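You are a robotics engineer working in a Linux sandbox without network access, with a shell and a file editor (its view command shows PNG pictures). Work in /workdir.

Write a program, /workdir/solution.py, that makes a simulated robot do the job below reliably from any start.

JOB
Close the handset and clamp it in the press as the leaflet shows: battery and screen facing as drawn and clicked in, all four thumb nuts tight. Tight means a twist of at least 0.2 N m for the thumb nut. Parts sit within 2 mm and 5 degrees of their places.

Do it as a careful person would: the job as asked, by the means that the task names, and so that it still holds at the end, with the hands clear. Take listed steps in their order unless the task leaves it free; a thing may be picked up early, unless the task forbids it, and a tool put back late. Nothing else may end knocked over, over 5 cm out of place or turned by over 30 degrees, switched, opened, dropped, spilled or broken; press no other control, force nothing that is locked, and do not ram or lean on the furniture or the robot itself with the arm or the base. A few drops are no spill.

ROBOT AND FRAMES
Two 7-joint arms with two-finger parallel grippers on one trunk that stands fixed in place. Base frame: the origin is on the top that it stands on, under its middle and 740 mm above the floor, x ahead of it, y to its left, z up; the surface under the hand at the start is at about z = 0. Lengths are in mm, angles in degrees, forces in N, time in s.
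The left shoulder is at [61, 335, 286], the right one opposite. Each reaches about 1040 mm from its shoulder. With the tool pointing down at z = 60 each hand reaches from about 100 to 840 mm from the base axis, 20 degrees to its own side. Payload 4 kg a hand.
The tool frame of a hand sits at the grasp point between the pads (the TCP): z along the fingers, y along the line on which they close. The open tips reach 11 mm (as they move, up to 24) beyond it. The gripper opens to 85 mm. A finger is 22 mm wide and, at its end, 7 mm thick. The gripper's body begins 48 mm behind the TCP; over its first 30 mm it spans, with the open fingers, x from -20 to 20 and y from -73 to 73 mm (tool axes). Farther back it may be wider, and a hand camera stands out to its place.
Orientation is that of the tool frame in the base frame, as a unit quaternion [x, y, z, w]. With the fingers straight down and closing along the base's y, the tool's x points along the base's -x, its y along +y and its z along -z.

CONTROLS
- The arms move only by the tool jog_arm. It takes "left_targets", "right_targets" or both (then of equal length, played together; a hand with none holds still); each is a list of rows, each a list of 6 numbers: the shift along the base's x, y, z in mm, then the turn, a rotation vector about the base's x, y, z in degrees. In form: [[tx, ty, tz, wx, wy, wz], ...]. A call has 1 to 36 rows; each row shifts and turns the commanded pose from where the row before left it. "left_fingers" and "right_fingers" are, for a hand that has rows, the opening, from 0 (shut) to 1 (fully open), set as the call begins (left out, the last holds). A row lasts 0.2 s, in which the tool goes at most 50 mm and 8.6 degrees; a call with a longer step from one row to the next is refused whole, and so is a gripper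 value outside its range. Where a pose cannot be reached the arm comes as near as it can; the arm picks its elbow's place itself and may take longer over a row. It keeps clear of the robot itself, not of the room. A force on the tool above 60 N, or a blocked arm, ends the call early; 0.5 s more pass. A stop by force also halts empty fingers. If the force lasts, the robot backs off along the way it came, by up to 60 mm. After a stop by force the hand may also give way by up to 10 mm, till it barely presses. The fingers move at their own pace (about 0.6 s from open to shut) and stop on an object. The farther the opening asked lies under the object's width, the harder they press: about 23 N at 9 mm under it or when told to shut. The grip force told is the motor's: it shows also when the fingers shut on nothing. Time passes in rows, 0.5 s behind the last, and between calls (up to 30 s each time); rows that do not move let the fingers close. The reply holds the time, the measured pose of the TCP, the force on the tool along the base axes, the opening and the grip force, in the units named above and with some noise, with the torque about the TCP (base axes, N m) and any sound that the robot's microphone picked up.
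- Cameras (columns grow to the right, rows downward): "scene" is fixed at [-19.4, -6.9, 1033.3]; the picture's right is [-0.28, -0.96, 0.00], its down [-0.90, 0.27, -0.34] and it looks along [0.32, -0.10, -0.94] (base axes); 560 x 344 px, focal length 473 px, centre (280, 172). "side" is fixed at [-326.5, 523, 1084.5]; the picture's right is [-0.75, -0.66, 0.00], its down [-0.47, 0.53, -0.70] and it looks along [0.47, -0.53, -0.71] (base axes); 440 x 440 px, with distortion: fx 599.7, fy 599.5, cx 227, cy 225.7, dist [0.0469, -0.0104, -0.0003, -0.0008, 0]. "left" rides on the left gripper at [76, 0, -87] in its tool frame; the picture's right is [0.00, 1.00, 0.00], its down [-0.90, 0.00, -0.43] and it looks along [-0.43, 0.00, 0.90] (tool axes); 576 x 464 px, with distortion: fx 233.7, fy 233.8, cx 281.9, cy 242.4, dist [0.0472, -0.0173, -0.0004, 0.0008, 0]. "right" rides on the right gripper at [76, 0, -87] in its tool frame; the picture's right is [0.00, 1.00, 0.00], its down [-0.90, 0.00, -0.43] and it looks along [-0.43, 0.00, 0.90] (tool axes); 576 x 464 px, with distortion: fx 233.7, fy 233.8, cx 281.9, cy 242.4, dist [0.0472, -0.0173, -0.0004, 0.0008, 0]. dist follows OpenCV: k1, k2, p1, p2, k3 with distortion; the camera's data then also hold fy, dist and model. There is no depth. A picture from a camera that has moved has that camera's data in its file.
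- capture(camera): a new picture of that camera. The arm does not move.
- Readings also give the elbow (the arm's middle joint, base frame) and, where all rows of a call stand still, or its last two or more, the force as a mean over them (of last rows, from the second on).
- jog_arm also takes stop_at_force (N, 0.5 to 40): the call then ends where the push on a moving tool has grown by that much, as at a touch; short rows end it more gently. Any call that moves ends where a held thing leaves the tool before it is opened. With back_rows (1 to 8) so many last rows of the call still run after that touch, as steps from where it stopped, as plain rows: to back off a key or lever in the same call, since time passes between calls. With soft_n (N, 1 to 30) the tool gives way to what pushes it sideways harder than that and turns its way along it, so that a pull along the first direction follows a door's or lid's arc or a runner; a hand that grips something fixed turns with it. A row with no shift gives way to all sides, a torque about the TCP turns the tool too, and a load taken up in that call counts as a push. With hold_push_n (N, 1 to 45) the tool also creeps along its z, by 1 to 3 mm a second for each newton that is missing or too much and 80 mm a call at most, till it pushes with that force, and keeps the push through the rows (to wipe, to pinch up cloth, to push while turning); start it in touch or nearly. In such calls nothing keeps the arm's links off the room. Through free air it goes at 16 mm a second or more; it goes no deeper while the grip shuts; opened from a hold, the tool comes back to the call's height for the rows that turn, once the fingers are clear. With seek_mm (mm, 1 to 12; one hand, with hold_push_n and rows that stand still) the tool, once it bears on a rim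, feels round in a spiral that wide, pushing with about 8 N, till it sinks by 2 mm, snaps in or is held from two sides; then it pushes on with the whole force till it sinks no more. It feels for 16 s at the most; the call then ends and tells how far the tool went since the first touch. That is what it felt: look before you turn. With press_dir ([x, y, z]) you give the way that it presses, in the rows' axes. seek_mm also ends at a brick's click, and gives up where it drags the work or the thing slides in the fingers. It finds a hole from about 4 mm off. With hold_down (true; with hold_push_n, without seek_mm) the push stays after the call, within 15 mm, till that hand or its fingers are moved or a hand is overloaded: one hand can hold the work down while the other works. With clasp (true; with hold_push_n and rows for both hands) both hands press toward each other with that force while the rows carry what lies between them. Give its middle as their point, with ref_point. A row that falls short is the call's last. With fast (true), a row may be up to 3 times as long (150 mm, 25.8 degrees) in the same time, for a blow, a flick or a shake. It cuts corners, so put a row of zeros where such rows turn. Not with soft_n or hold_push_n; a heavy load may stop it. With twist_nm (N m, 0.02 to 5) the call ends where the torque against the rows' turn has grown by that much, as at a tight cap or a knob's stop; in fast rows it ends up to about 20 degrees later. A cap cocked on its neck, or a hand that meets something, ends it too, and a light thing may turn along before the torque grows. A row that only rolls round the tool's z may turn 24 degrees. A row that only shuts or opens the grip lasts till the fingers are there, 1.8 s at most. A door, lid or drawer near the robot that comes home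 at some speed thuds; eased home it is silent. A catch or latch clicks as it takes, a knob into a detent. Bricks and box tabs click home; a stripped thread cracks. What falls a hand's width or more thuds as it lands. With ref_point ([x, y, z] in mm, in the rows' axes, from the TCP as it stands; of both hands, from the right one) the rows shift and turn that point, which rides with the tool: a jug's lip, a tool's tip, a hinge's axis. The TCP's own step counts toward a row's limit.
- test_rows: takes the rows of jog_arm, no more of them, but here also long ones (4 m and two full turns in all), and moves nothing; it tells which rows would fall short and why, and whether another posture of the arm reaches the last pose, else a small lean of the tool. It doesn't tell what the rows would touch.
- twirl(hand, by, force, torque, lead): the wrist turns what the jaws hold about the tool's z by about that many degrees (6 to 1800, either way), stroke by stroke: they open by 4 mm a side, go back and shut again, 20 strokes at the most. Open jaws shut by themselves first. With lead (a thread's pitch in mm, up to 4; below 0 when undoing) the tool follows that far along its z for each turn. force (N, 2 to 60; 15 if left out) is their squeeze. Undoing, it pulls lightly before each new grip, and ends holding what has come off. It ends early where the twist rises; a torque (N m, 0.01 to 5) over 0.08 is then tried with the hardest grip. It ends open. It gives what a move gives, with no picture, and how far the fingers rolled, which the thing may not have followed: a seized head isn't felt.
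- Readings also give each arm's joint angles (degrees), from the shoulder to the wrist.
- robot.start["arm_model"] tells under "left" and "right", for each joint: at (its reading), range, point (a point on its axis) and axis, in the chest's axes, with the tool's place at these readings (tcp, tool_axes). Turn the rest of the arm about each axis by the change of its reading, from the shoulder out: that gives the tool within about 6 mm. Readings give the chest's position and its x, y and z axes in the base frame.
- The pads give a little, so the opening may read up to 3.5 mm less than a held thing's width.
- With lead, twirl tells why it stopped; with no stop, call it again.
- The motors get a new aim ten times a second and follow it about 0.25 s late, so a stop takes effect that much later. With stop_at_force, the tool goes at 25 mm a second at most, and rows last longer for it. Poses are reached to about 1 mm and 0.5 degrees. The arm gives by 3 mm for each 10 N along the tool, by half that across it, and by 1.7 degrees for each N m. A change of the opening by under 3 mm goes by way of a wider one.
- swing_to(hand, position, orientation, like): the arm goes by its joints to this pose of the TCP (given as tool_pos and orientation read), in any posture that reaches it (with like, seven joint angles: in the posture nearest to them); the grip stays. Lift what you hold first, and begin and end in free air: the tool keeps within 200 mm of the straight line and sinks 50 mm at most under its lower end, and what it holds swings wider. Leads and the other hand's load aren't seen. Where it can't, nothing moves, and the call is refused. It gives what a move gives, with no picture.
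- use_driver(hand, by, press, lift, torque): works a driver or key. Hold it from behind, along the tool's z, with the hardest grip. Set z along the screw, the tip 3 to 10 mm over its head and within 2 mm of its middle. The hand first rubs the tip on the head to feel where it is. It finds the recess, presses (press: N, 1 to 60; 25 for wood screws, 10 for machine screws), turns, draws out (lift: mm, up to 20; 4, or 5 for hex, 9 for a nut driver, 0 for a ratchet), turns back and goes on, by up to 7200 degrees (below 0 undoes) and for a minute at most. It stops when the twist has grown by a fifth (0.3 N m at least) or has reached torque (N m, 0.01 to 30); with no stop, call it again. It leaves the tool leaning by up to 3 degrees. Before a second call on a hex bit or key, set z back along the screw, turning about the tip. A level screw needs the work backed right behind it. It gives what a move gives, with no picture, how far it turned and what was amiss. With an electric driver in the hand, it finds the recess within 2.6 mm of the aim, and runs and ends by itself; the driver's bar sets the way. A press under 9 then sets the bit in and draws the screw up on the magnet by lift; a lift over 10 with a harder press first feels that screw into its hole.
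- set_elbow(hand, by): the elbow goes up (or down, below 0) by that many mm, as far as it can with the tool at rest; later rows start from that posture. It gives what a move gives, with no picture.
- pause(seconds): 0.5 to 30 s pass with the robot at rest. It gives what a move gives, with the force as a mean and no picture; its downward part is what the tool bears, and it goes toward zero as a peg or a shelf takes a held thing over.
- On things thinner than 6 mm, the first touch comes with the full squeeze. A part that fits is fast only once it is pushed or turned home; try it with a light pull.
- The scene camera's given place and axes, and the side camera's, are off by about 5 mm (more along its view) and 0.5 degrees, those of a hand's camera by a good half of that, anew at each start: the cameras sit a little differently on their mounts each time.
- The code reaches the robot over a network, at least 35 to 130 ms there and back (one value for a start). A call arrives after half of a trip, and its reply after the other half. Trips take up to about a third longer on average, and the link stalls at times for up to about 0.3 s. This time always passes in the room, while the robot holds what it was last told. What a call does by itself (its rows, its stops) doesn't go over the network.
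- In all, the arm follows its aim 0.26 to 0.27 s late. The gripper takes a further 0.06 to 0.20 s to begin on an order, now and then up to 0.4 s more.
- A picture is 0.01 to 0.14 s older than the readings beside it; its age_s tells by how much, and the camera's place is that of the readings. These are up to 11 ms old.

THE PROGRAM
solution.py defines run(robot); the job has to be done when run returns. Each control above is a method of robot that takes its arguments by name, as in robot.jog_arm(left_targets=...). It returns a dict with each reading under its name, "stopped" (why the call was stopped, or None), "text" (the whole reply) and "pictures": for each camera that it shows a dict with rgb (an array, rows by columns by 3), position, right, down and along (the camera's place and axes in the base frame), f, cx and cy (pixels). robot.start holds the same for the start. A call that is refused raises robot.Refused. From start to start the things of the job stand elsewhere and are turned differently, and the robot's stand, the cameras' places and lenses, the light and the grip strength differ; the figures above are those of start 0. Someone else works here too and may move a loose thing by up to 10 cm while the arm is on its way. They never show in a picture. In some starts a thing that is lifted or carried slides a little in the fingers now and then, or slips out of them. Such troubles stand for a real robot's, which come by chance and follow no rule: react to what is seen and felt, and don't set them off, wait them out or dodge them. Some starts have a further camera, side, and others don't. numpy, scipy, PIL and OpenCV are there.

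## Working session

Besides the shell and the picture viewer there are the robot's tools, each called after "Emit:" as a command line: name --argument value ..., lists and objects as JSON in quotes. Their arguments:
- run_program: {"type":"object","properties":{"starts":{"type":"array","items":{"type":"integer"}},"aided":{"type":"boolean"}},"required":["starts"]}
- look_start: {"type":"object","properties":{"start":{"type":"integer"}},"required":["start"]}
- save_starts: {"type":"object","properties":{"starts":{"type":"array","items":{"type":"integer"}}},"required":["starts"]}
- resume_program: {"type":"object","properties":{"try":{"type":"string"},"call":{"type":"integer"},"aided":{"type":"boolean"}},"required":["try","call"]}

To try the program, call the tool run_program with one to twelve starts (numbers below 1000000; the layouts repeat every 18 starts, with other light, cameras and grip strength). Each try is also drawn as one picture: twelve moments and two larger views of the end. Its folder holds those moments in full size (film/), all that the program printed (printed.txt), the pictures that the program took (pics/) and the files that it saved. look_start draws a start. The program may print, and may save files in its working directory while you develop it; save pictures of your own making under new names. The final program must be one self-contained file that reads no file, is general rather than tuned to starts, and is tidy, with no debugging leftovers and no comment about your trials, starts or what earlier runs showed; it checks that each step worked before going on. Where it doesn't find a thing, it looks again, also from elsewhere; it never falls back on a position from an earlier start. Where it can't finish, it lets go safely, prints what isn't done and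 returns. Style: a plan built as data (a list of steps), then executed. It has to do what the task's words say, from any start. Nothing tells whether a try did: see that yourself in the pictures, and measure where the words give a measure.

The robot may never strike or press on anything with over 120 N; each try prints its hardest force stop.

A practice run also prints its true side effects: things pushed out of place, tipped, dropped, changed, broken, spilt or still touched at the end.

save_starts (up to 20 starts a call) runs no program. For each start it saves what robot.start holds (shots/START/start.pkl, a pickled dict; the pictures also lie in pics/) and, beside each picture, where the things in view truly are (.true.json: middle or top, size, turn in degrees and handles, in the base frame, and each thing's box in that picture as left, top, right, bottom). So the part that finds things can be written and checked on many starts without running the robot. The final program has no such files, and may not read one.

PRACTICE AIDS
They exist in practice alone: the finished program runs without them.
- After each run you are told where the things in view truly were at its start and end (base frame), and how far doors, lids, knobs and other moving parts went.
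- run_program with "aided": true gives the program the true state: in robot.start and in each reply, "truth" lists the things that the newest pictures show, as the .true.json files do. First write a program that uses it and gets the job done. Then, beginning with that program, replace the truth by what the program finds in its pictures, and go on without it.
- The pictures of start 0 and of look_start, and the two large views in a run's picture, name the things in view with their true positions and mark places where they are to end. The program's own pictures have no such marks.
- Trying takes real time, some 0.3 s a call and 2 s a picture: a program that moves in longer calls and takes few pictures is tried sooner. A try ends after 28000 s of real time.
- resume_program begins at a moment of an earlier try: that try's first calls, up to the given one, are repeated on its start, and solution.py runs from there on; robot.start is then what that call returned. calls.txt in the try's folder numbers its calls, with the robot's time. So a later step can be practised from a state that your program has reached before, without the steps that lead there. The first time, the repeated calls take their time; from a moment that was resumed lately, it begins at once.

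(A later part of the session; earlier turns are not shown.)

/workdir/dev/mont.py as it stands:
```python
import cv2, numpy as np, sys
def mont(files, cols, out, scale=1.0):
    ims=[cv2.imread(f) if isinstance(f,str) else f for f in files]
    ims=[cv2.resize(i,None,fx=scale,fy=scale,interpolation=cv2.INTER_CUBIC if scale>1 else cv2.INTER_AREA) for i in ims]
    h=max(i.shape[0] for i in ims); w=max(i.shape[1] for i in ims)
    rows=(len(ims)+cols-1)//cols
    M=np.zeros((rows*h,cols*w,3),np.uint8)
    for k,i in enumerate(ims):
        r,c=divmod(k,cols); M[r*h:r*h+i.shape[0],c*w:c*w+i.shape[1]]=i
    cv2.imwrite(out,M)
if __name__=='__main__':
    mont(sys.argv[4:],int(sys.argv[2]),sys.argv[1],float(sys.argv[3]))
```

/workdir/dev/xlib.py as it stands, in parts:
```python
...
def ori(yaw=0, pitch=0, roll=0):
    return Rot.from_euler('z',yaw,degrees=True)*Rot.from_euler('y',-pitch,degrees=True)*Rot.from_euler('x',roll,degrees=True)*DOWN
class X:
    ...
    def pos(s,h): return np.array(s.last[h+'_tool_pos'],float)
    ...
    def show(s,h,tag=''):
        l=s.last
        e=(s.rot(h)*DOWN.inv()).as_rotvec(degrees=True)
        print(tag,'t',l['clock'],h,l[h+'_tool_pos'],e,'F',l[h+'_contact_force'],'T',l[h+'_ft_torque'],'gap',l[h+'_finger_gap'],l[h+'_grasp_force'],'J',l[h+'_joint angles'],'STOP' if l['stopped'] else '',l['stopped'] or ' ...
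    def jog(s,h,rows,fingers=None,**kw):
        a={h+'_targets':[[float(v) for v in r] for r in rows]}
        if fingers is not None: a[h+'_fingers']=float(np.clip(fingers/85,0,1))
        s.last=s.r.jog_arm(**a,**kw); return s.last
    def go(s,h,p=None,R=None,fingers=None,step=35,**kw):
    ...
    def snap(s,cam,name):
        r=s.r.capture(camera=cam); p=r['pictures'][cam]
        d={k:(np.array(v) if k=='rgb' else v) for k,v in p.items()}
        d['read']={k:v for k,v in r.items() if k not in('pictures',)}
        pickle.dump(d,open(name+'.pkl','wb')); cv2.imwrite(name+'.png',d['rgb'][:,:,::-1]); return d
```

View /workdir/dev/a.png

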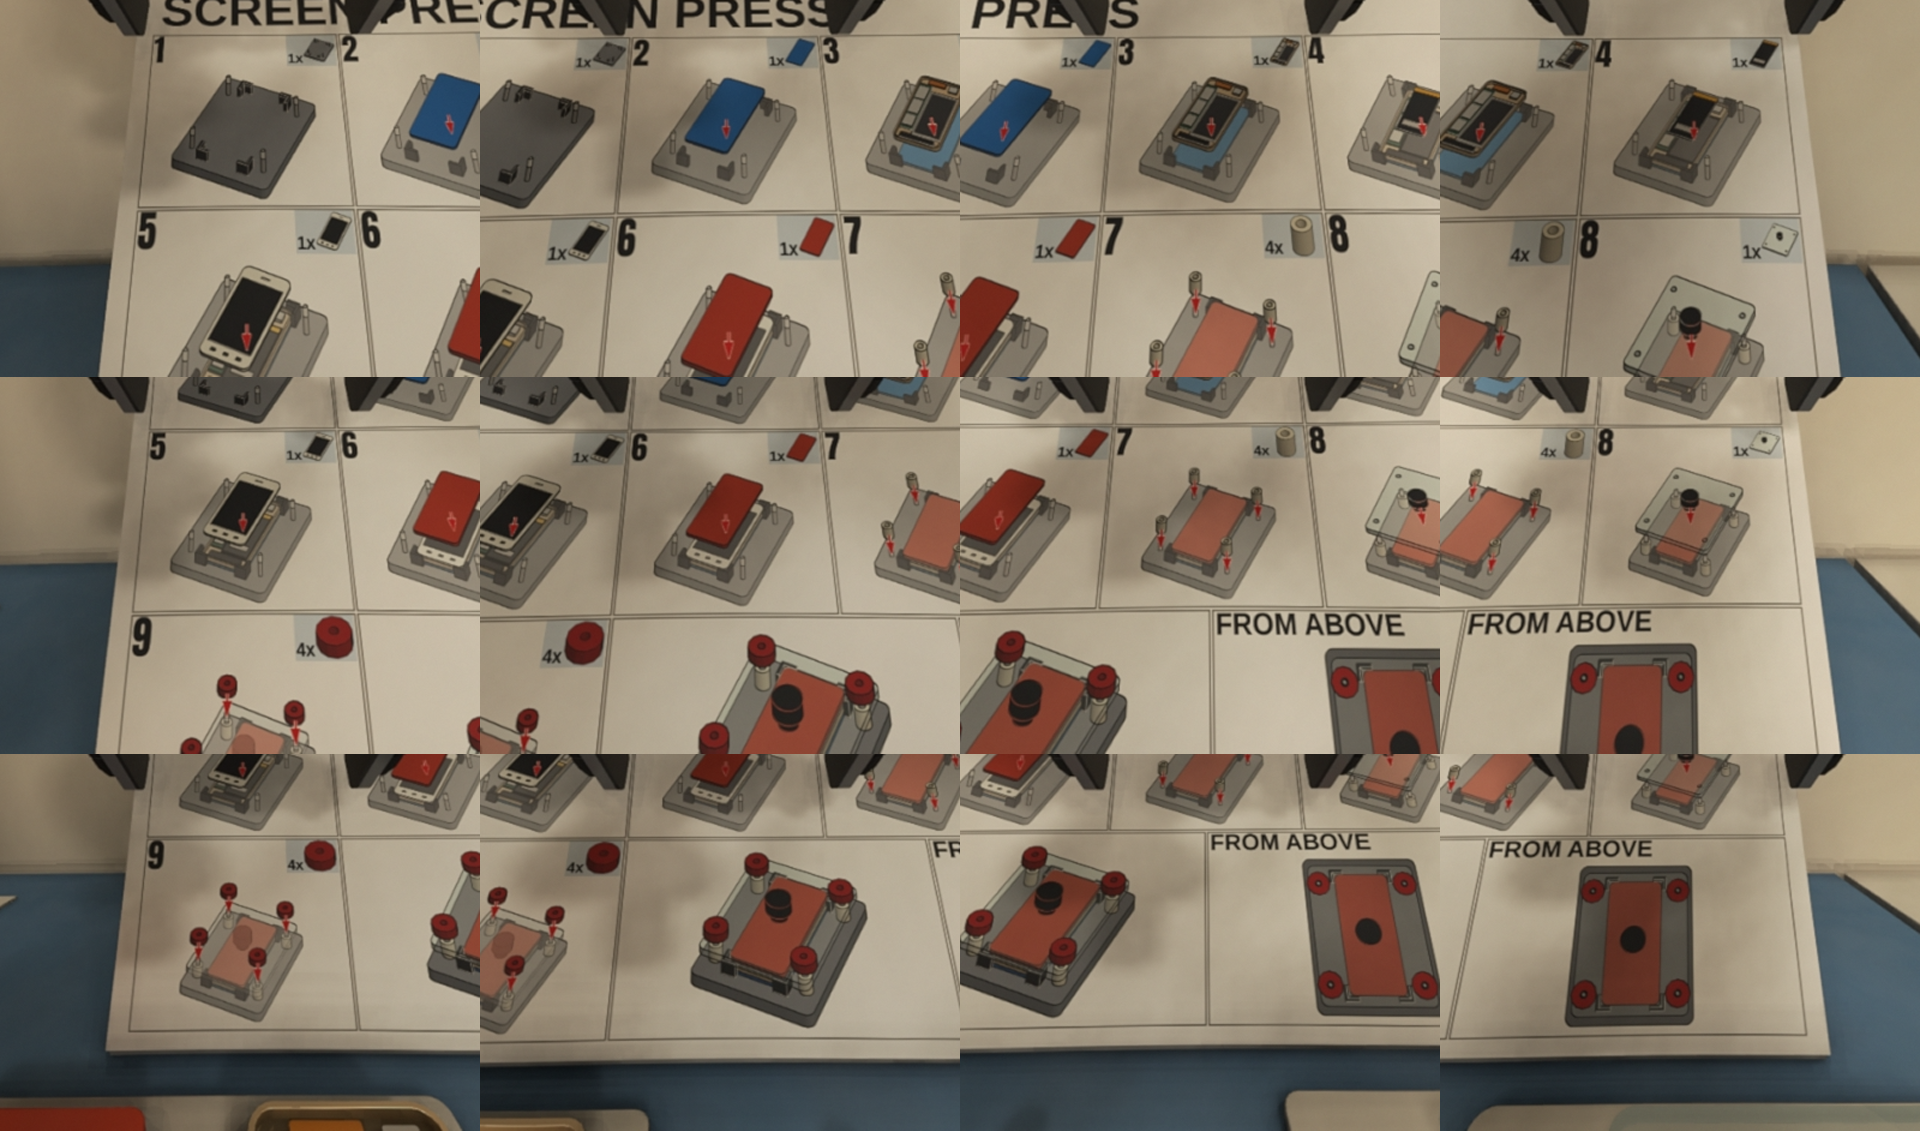

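```bash
cd /workdir; python3 - <<'E'
import cv2,sys
sys.path.insert(0,'dev')
from mont import mont
R='runs/004_start2/'
a=cv2.imread(R+'leaf_270_-50.png')[::-1,::-1][175:335,215:385]
b=cv2.imread(R+'leaf_270_-150.png')[::-1,::-1][175:335,215:385]
c=cv2.imread(R+'leaf_270_150.png')[::-1,::-1][304:464,215:385]
mont([a,b,c],3,'dev/a.png',3.7)
mont([R+n+'.png' for n in 'base base2 hand scr bat plate'.split()],3,'dev/b.png',1.1)
E
```

```text
(no output)
```

View /workdir/dev/a.png

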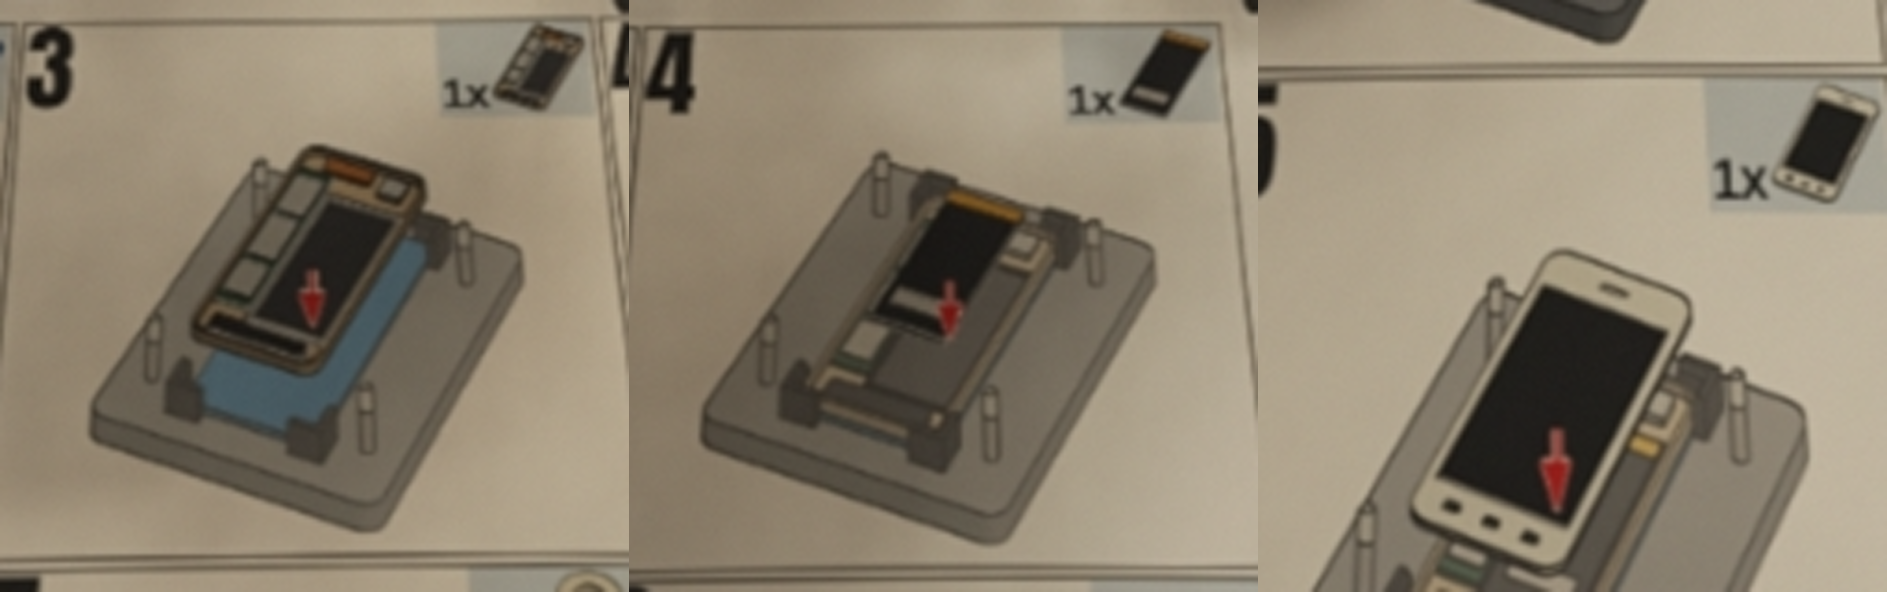

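View /workdir/dev/b.png

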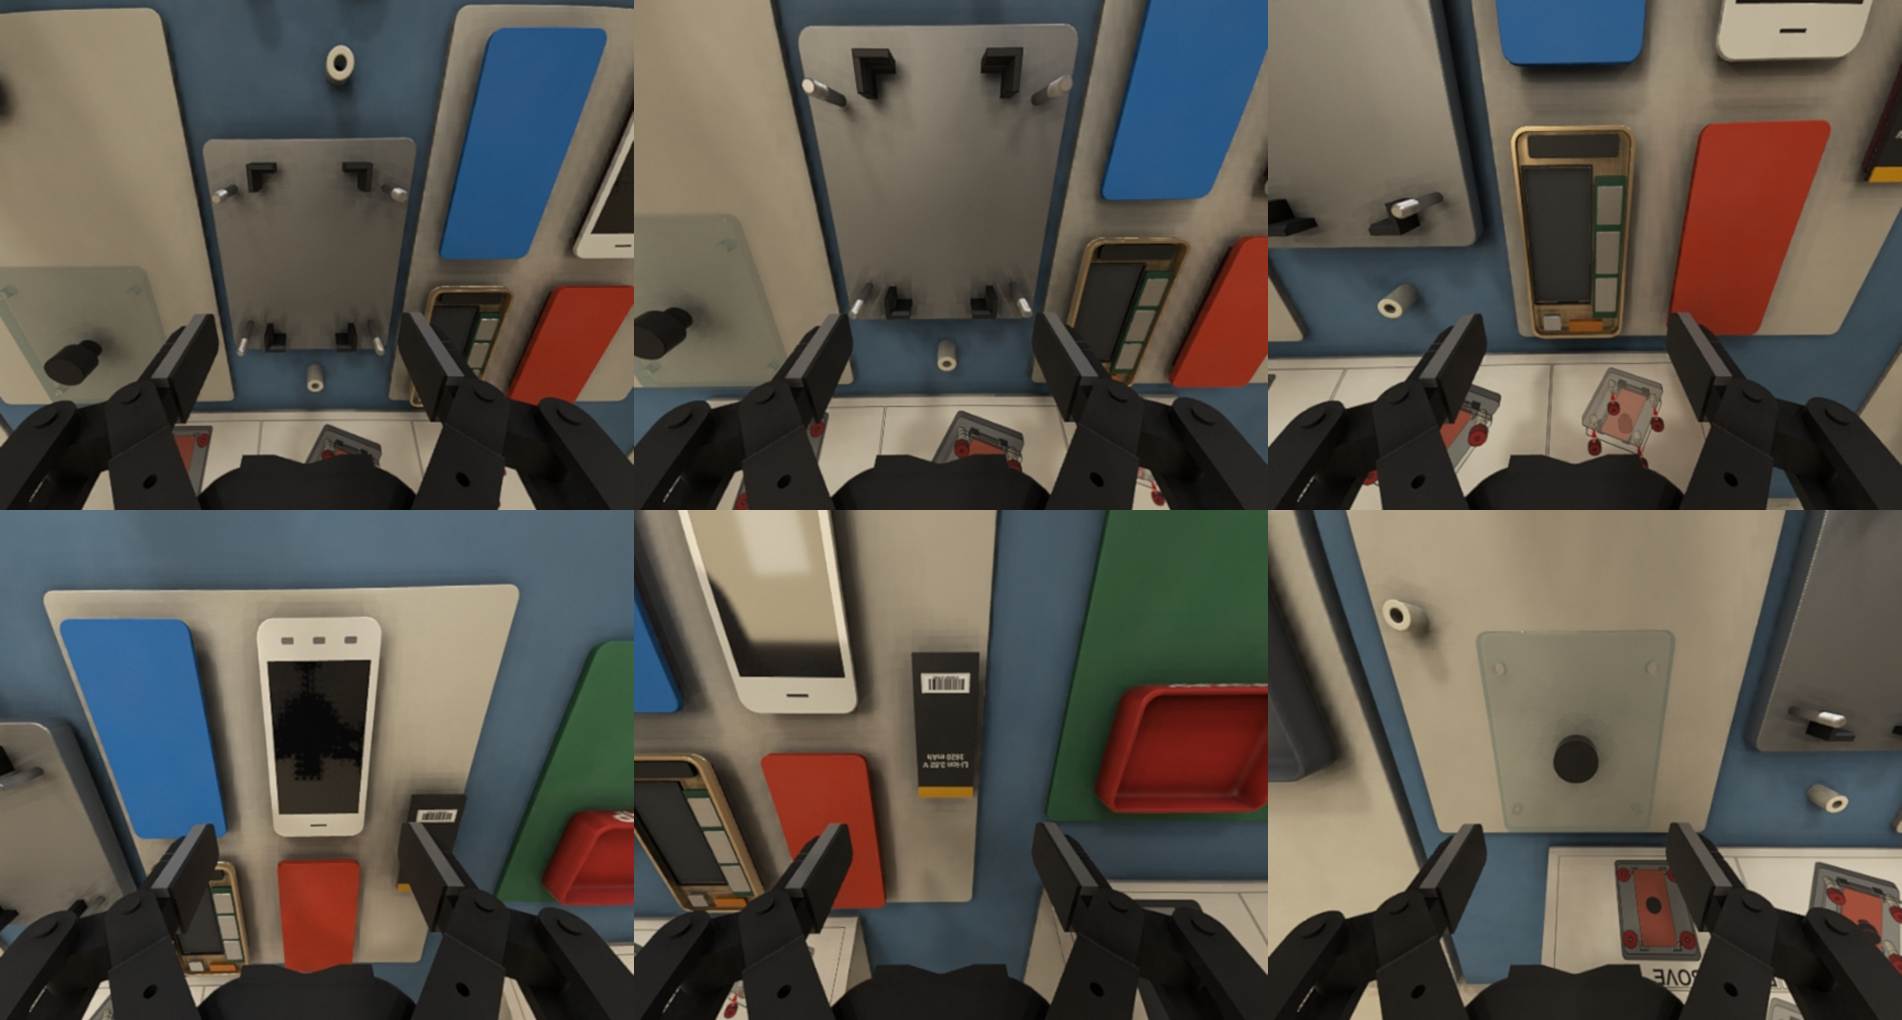

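```bash
cd /workdir; grep -o "dict_keys(\[[^]]*\])$" runs/004_start2/printed.txt | tail -1 | cut -c1-100; sed -i "s/if not x.startswith(('left_','right_','clock','chest'))/if not x.startswith(('left_','right_','clock','chest','left joints','right joints'))/" dev/xlib.py; cat dev/xlib.py > solution.py; cat >> solution.py <<'E'
def run(robot):
    x=X(robot); h='right'
    pickle.dump(robot.start['arm_model'],open('arm.pkl','wb'))
    x.go('left',[330,330,300],ori())
    x.go(h,[380,-105,120],ori()); x.show(h)
    Z=[0]*6
    for i in range(3): x.jog(h,[Z]); x.show(h,'zero')
    for i in range(4): x.jog(h,[[0.5,0,0,0,0,0]]); x.show(h,'x+.5')
    for i in range(3): x.jog(h,[[0,-1,0,0,0,0]]); x.show(h,'y-1')
    for i in range(3): x.jog(h,[[0,0,-10,0,0,0]]); x.show(h,'z-10')
    for i in range(2): x.jog(h,[[0,0,10,0,0,0],Z,Z]); x.show(h,'z+10zz')
    x.last=robot.pause(seconds=1); x.show(h,'pause')
    k=0
    for p,yaw,pit in [([385,-105,75],0,0),([385,-105,140],0,0),([345,-65,75],90,0),([345,-145,80],-45,0),([305,-105,75],180,0),([345,-105,100],135,-20),([345,-105,100],0,-25),([400,-105,70],0,25)]:
        x.go(h,[*x.pos(h)[:2],130])
        x.go(h,[*p[:2],130],ori(yaw,pit)); x.go(h,p,ori(yaw,pit)); x.show(h,'view'); x.snap(h,f'cal{k}'); k+=1
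    x.go(h,[345,-105,130],ori())
    for nm,p in dict(hand=[455,15,50],hand2=[420,15,45],scr=[310,105,50],bat=[385,180,45],blue=[310,15,50],plate=[450,-290,70],nut=[270,-293,45]).items():
        x.go(h,[*x.pos(h)[:2],100],ori())
        x.go(h,[*p[:2],100],ori())
        x.go(h,p,ori()); x.snap(h,nm)
    x.go(h,[*x.pos(h)[:2],100],ori()); x.go(h,[345,-105,100],ori())
    for g in (85,70,59,45,33,20,14,0):
        x.go(h,[345,-105,45],ori(),fingers=g); x.jog(h,[Z,Z]); x.show(h,f'g{g}')
        x.jog(h,[[0,0,-1.5,0,0,0]]*20,stop_at_force=3); x.show(h,'touch')
        x.last=robot.pause(seconds=0.5); x.show(h,'pause')
    x.go(h,[345,-105,100],ori()); x.show(h)
    x.snap(h,'shut')
    r=robot.test_rows(right_targets=[[-150,-200,0,0,0,0],[-50,0,-60,0,0,0]]); print({k:v for k,v in r.items() if k!='pictures'})
    r=robot.test_rows(right_targets=[[-50,0,0,0,0,0]]); print({k:v for k,v in r.items() if k!='pictures'})
E
```

```text
dict_keys([])
```

Emit:
run_program --starts '[2]'

```text
start 2: the program ran to its end; ended at 126 s after 117 calls; force stops 0; side effects: none; picture: runs/005_start2/film.png
truly, at the start (base frame, mm): press base middle [345.0, -105.0, 25.0], turned -90.0 degrees; blue silicone pad middle [280.0, 15.0, 16.0], turned -90.0 degrees; red silicone pad middle [427.0, 105.0, 17.0], turned -90.0 degrees; open handset middle [427.0, 15.0, 17.0], turned -90.0 degrees; press plate middle [423.0, -290.0, 22.0], turned -90.0 degrees; stop sleeve middle [465.0, -101.0, 10.0], turned -85.0 degrees; stop sleeve middle [345.0, -384.0, 15.0], turned -23.0 degrees; stop sleeve middle [188.0, -134.0, 10.0], turned 162.0 degrees; stop sleeve middle [231.0, -89.0, 10.0], turned 86.0 degrees; long battery middle [353.0, 180.0, 16.0], turned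 -90.0 degrees; new screen middle [280.0, 105.0, 16.0], turned -90.0 degrees; thumb nut middle [152.0, -236.0, 8.0], turned 83.0 degrees; thumb nut middle [117.0, -103.0, 8.0], turned -161.0 degrees; thumb nut middle [185.0, -82.0, 8.0], turned 17.0 degrees; thumb nut middle [240.0, -293.0, 13.0], turned -108.0 degrees; leaflet middle [614.0, -105.0, 133.0], turned -90.0 degrees
truly, at the end (base frame, mm): press base middle [345.0, -105.0, 25.0], turned -90.0 degrees; blue silicone pad middle [280.0, 15.0, 16.0], turned -90.0 degrees; red silicone pad middle [427.0, 105.0, 17.0], turned -90.0 degrees; open handset middle [427.0, 15.0, 17.0], turned -90.0 degrees; press plate middle [423.0, -290.0, 22.0], turned -90.0 degrees; stop sleeve middle [465.0, -101.0, 10.0], turned -85.0 degrees; stop sleeve middle [345.0, -384.0, 15.0], turned -23.0 degrees; stop sleeve middle [188.0, -134.0, 10.0], turned 162.0 degrees; stop sleeve middle [231.0, -89.0, 10.0], turned 86.0 degrees; long battery middle [353.0, 180.0, 16.0], turned -90.0 degrees; new screen middle [280.0, 105.0, 16.0], turned -90.0 degrees; thumb nut middle [152.0, -236.0, 8.0], turned 83.0 degrees; thumb nut middle [185.0, -82.0, 8.0], turned 17.0 degrees; thumb nut middle [240.0, -293.0, 13.0], turned -108.0 degrees; parts board middle [353.0, 87.0, 7.0], turned -90.0 degrees; parts board middle [353.0, -295.0, 3.0], turned -90.0 degrees
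 54.1, 123.4, -56.7, 42.7, -161.8]   []
g14 t 116.7 right [344.6, -105.1, 44.9] [-0.11  0.    0.  ] F [-0.9, -0.2, -0.1] T [0.02, 0.01, -0.01] gap 14.6 0.1 J [75.8, 43.7, 55.1, 123.2, -55.3, 43.3, -163.3]   []
touch t 118.2 right [344.7, -106.0, 40.1] [-0.11  0.    0.  ] F [0.1, -0.9, 0.0] T [-0.02, -0.01, 0.0] gap 14.6 0.0 J [75.1, 44.1, 54.3, 123.4, -56.2, 42.7, -162.4] STOP stopped in row 5 (right hand): the force on the tool changed by as much as was asked; the commanded pose now lies on the row's line, as far along as the tool got ["stopped in row 5 (right hand): the force on the tool changed by as much as was asked; the commanded pose now lies on the row's line, as far along as the tool got"]
pause t 119.4 right [344.7, -105.8, 40.1] [-0.11  0.    0.  ] F [0.0, -0.5, 0.2] T [-0.01, 0.04, -0.01] gap 13.9 0.0 J [75.2, 44.2, 54.3, 123.4, -56.2, 42.7, -162.4]   []
g0 t 121.6 right [344.6, -104.6, 45.7] [-0.11  0.    0.  ] F [-0.1, -0.9, -0.2] T [-0.01, 0.02, 0.03] gap 0.0 28.5 J [75.9, 43.6, 55.1, 123.1, -55.2, 43.4, -163.5]   []
touch t 123.3 right [344.9, -104.1, 40.0] [-0.11  0.    0.  ] F [0.1, 0.2, -0.5] T [0.0, 0.01, 0.0] gap 0.0 28.4 J [75.3, 44.3, 54.3, 123.2, -56.2, 42.8, -162.7] STOP stopped in row 5 (right hand): the force on the tool changed by as much as was asked; the commanded pose now lies on the row's line, as far along as the tool got ["stopped in row 5 (right hand): the force on the tool changed by as much as was asked; the commanded pose now lies on the row's line, as far along as the tool got"]
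pause t 124.3 right [344.9, -104.0, 40.0] [-0.23  0.    0.  ] F [-0.5, -0.5, 0.3] T [-0.04, 0.01, 0.01] gap 0.0 28.4 J [75.3, 44.3, 54.3, 123.2, -56.2, 42.8, -162.7]   []
 t 125.3 right [344.4, -105.4, 99.2] [ 0.46 -0.46  0.11] F [0.0, -0.9, 0.2] T [0.0, -0.01, 0.01] gap 0.0 27.8 J [83.5, 40.2, 67.7, 121.5, -49.4, 52.2, -166.6]   []
{'stopped': None, 'text': 'right hand would fall short: row 1, 2 (row 1: joint 4 at its end (1 is at the shoulder); short by 100.0 mm and 0.0 degrees; no clear posture reaches the last pose from here; it does with the tool turned by [-21.0, 21.0, 0.0] degrees about the base axes)', 'right hand would fall short': 'row 1, 2 (row 1: joint 4 at its end (1 is at the shoulder); short by 100.0 mm and 0.0 degrees; no clear posture reaches the last pose from here; it does with the tool turned by [-21.0, 21.0, 0.0] degrees about the base axes)'}
{'stopped': None, 'text': 'every row is in reach', 'every row is in reach': ''}
```

```bash
cd /workdir; R=$(ls -d runs/* | tail -1); cut -c1-330 $R/printed.txt | sed 's/ J \[[^]]*\]//' ; grep view $R/printed.txt | grep -o 'J \[[^]]*\]'
```

```text
 t 6.2 right [380.0, -105.3, 119.6] [-0.11 -0.11  0.11] F [0.7, 0.0, -1.0] T [-0.01, -0.03, -0.01] gap 85.1 0.0   []
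zero t 7.0 right [380.1, -105.2, 120.1] [ 0.   -0.11  0.11] F [-0.3, 0.4, 0.1] T [0.02, 0.0, 0.02] gap 85.1 0.0   []
zero t 7.7 right [380.1, -105.2, 120.1] [ 0.   -0.11  0.11] F [1.0, -0.4, -0.5] T [0.01, 0.03, -0.01] gap 85.1 0.0   []
zero t 8.5 right [380.1, -105.2, 120.1] [ 0.   -0.11  0.11] F [1.1, -0.4, 0.0] T [-0.01, 0.02, -0.01] gap 85.1 0.0   []
x+.5 t 9.3 right [380.1, -105.2, 120.1] [ 0.   -0.11  0.11] F [0.4, 0.4, 0.6] T [0.0, 0.01, 0.02] gap 85.1 0.1   []
x+.5 t 10.1 right [381.4, -105.3, 120.1] [ 0.   -0.11  0.11] F [0.0, 0.2, 0.3] T [-0.01, 0.02, 0.0] gap 85.1 0.0   []
x+.5 t 10.8 right [381.4, -105.4, 120.1] [ 0.   -0.11  0.11] F [-0.1, 0.1, -0.5] T [0.01, -0.01, -0.01] gap 85.1 0.0   []
x+.5 t 11.6 right [382.4, -105.1, 120.2] [ 0.   -0.11  0.11] F [-0.8, -0.6, 0.8] T [0.0, -0.03, -0.01] gap 85.1 0.1   []
y-1 t 12.4 right [382.4, -106.6, 120.0] [ 0.   -0.11  0.11] F [0.4, 0.4, -0.4] T [0.02, 0.0, 0.01] gap 85.1 0.0   []
y-1 t 13.2 right [382.5, -107.6, 120.1] [ 0.   -0.11  0.11] F [-0.9, -0.4, 0.4] T [-0.01, -0.02, -0.01] gap 85.1 0.2   []
y-1 t 14.0 right [382.1, -108.0, 120.2] [ 0.   -0.11  0.11] F [0.4, -0.2, 1.0] T [-0.03, 0.04, 0.04] gap 85.1 0.0   []
z-10 t 14.8 right [382.7, -108.7, 109.9] [ 0.   -0.11  0.11] F [-0.2, 1.3, -1.3] T [-0.01, -0.04, -0.01] gap 85.1 0.1   []
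z-10 t 15.6 right [381.4, -108.4, 99.4] [-0.11 -0.11  0.11] F [0.4, -0.2, 0.8] T [0.02, 0.0, 0.0] gap 85.1 0.0   []
z-10 t 16.4 right [381.8, -109.1, 89.9] [0.   0.   0.11] F [-0.6, -0.6, 0.3] T [0.0, 0.0, 0.0] gap 85.1 0.1   []
z+10zz t 17.6 right [381.9, -108.7, 101.0] [ 0.   -0.11  0.11] F [-0.4, -0.4, -0.4] T [-0.01, 0.04, 0.03] gap 85.1 0.1   []
z+10zz t 18.8 right [381.7, -108.5, 110.3] [ 0.   -0.11  0.11] F [-0.2, 0.2, 0.1] T [-0.01, 0.0, -0.02] gap 85.1 0.0   []
pause t 20.3 right [381.6, -108.5, 110.2] [ 0.   -0.11  0.11] F [-1.2, 0.5, 0.8] T [0.01, 0.02, -0.01] gap 85.1 0.1   []
view t 23.0 right [384.6, -105.1, 73.0] [-0.11  0.    0.11] F [-0.6, -0.2, -0.2] T [0.02, -0.04, -0.02] gap 85.1 0.0   []
view t 25.5 right [385.4, -106.3, 139.6] [ 0.   -0.11  0.11] F [0.1, -0.9, 0.0] T [0.02, -0.01, 0.01] gap 85.1 0.1   []
view t 30.3 right [341.7, -66.0, 74.6] [ 0.    0.25 89.68] F [0.2, -1.4, 0.0] T [0.01, 0.0, 0.01] gap 85.1 0.1   []
view t 36.6 right [345.0, -145.7, 80.5] [ -0.12   0.47 -44.77] F [0.0, -0.9, 0.1] T [-0.02, 0.02, 0.01] gap 85.1 0.0   []
view t 39.2 right [342.4, -148.2, 130.5] [  0.24   0.12 -49.03] F [0.7, -0.1, 0.3] T [-0.01, 0.01, -0.01] gap 85.1 0.0   ['right hand out of reach, approached as far as the arm can: row 1 (row 1: joint 6, 7 at its end (1 is at the shoulder); short by 5.0 mm and 7.0 degrees)']
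view t 41.6 right [342.4, -149.1, 129.1] [  0.71   0.47 -49.54] F [0.2, 0.3, 0.4] T [0.0, -0.02, -0.01] gap 85.1 0.0   ['right hand out of reach, approached as far as the arm can: row 1 (row 1: joint 6, 7 at its end (1 is at the shoulder); short by 3.0 mm and 8.0 degrees)']
view t 45.2 right [345.7, -104.9, 100.4] [-0.12 24.96 -0.12] F [-0.5, -0.4, 0.3] T [0.04, 0.01, -0.04] gap 85.1 0.1   []
view t 49.0 right [397.8, -105.8, 69.7] [ -0.23 -24.82   0.12] F [0.3, 0.3, 0.2] T [0.0, -0.02, 0.03] gap 85.1 0.0   []
g85 t 83.6 right [343.9, -104.1, 45.1] [-0.23  0.    0.11] F [-0.2, 0.3, -0.1] T [0.02, 0.01, -0.03] gap 85.1 0.1   []
touch t 87.2 right [345.0, -102.3, 27.0] [-0.23  0.    0.11] F [-0.6, 0.6, 1.5] T [0.03, -0.01, -0.01] gap 85.1 0.1 STOP stopped in row 15 (right hand): the force on the tool changed by as much as was asked; the commanded pose now lies on the row's line, as far along as the tool g
pause t 88.2 right [345.0, -103.5, 27.1] [-0.23  0.    0.  ] F [-0.1, 0.2, 0.2] T [0.0, 0.0, 0.0] gap 85.1 0.0   []
g70 t 90.5 right [344.7, -104.7, 44.9] [-0.23  0.    0.11] F [0.1, 0.5, 0.8] T [-0.01, 0.03, 0.01] gap 70.3 0.1   []
touch t 93.2 right [344.2, -103.9, 32.4] [-0.11  0.    0.11] F [-0.6, -0.5, 0.1] T [0.02, 0.02, 0.06] gap 70.3 0.2 STOP stopped in row 11 (right hand): the force on the tool changed by as much as was asked; the commanded pose now lies on the row's line, as far along as the tool go
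pause t 94.2 right [344.3, -103.8, 32.4] [-0.23  0.    0.11] F [-0.7, -0.1, 0.5] T [0.05, 0.0, 0.05] gap 70.3 0.0   []
g59 t 96.0 right [345.0, -104.8, 44.2] [0.34 0.11 0.11] F [-0.2, -0.1, 0.1] T [0.02, 0.0, 0.06] gap 59.2 0.1   []
touch t 98.1 right [345.2, -105.4, 35.1] [0.34 0.11 0.11] F [0.1, 0.1, 0.6] T [-0.02, -0.01, 0.0] gap 59.2 0.1 STOP stopped in row 8 (right hand): the force on the tool changed by as much as was asked; the commanded pose now lies on the row's line, as far along as the tool got ["s
pause t 99.2 right [345.2, -105.3, 35.2] [0.34 0.11 0.11] F [-0.5, 0.5, 0.9] T [-0.03, -0.03, -0.01] gap 59.2 0.2   []
g45 t 101.5 right [345.1, -104.3, 45.4] [-0.23  0.    0.  ] F [0.6, -0.3, -0.5] T [0.0, 0.01, -0.03] gap 45.1 0.1   []
touch t 103.4 right [344.9, -105.2, 37.7] [-0.23  0.    0.  ] F [-0.2, 0.4, 0.3] T [-0.01, -0.05, -0.01] gap 45.1 0.1 STOP stopped in row 7 (right hand): the force on the tool changed by as much as was asked; the commanded pose now lies on the row's line, as far along as the tool 
pause t 104.4 right [344.9, -105.1, 37.7] [-0.23  0.    0.  ] F [0.7, -0.5, -0.4] T [0.01, -0.03, 0.0] gap 45.1 0.1   []
g33 t 106.7 right [344.9, -105.6, 45.2] [-0.23  0.    0.  ] F [0.3, -0.2, 0.4] T [-0.03, -0.01, -0.02] gap 33.2 0.1   []
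touch t 108.5 right [344.8, -104.7, 39.3] [-0.23  0.    0.  ] F [-0.4, -0.4, 0.1] T [0.02, -0.05, -0.02] gap 33.2 0.0 STOP stopped in row 6 (right hand): the force on the tool changed by as much as was asked; the commanded pose now lies on the row's line, as far along as the tool 
pause t 109.5 right [344.8, -104.5, 39.3] [-0.23  0.    0.  ] F [-0.3, -0.2, 0.5] T [-0.03, 0.02, 0.01] gap 33.2 0.1   []
g20 t 111.8 right [345.8, -105.3, 45.0] [0.34 0.11 0.  ] F [0.5, -1.2, -0.4] T [-0.01, 0.02, 0.01] gap 20.3 0.1   []
touch t 113.3 right [345.7, -105.3, 40.2] [0.34 0.11 0.  ] F [0.2, 0.3, -0.3] T [-0.01, 0.02, 0.01] gap 19.8 0.0 STOP stopped in row 5 (right hand): the force on the tool changed by as much as was asked; the commanded pose now lies on the row's line, as far along as the tool got [
pause t 114.4 right [345.8, -105.2, 40.2] [0.34 0.11 0.  ] F [-0.4, -0.4, 0.3] T [0.0, -0.01, -0.01] gap 20.6 0.1   []
g14 t 116.7 right [344.6, -105.1, 44.9] [-0.11  0.    0.  ] F [-0.9, -0.2, -0.1] T [0.02, 0.01, -0.01] gap 14.6 0.1   []
touch t 118.2 right [344.7, -106.0, 40.1] [-0.11  0.    0.  ] F [0.1, -0.9, 0.0] T [-0.02, -0.01, 0.0] gap 14.6 0.0 STOP stopped in row 5 (right hand): the force on the tool changed by as much as was asked; the commanded pose now lies on the row's line, as far along as the tool go
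pause t 119.4 right [344.7, -105.8, 40.1] [-0.11  0.    0.  ] F [0.0, -0.5, 0.2] T [-0.01, 0.04, -0.01] gap 13.9 0.0   []
g0 t 121.6 right [344.6, -104.6, 45.7] [-0.11  0.    0.  ] F [-0.1, -0.9, -0.2] T [-0.01, 0.02, 0.03] gap 0.0 28.5   []
touch t 123.3 right [344.9, -104.1, 40.0] [-0.11  0.    0.  ] F [0.1, 0.2, -0.5] T [0.0, 0.01, 0.0] gap 0.0 28.4 STOP stopped in row 5 (right hand): the force on the tool changed by as much as was asked; the commanded pose now lies on the row's line, as far along as the tool got [
pause t 124.3 right [344.9, -104.0, 40.0] [-0.23  0.    0.  ] F [-0.5, -0.5, 0.3] T [-0.04, 0.01, 0.01] gap 0.0 28.4   []
 t 125.3 right [344.4, -105.4, 99.2] [ 0.46 -0.46  0.11] F [0.0, -0.9, 0.2] T [0.0, -0.01, 0.01] gap 0.0 27.8   []
{'stopped': None, 'text': 'right hand would fall short: row 1, 2 (row 1: joint 4 at its end (1 is at the shoulder); short by 100.0 mm and 0.0 degrees; no clear posture reaches the last pose from here; it does with the tool turned by [-21.0, 21.0, 0.0] degrees about the base axes)', 'right hand would fall short': 'row 1, 2 (row 1
{'stopped': None, 'text': 'every row is in reach', 'every row is in reach': ''}
J [76.4, 47.0, 65.1, 116.2, -54.3, 54.6, -161.7]
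J [80.9, 40.7, 72.5, 112.3, -44.8, 61.9, -168.4]
J [72.9, 36.0, 42.8, 117.2, -37.2, 41.3, -96.6]
J [79.6, 87.3, 114.3, 125.8, -72.7, 108.2, -175.2]
J [76.7, 87.0, 125.3, 123.3, -66.2, 117.2, -175.7]
J [76.3, 86.9, 125.0, 123.7, -66.4, 117.2, -175.6]
J [70.4, 67.2, 83.4, 100.9, -57.1, 102.0, -152.7]
J [98.2, 77.5, 98.6, 133.9, -90.4, 67.6, -140.1]
```

```bash
cd /workdir; python3 - <<'E'
import cv2,sys
sys.path.insert(0,'dev')
from mont import mont
R='runs/005_start2/'
mont([R+n+'.png' for n in 'cal0 cal2 cal3 cal6 cal7 shut'.split()],3,'dev/a.png',1.1)
mont([R+n+'.png' for n in 'hand hand2 scr bat plate nut'.split()],3,'dev/b.png',1.1)
E
```

```text
(no output)
```

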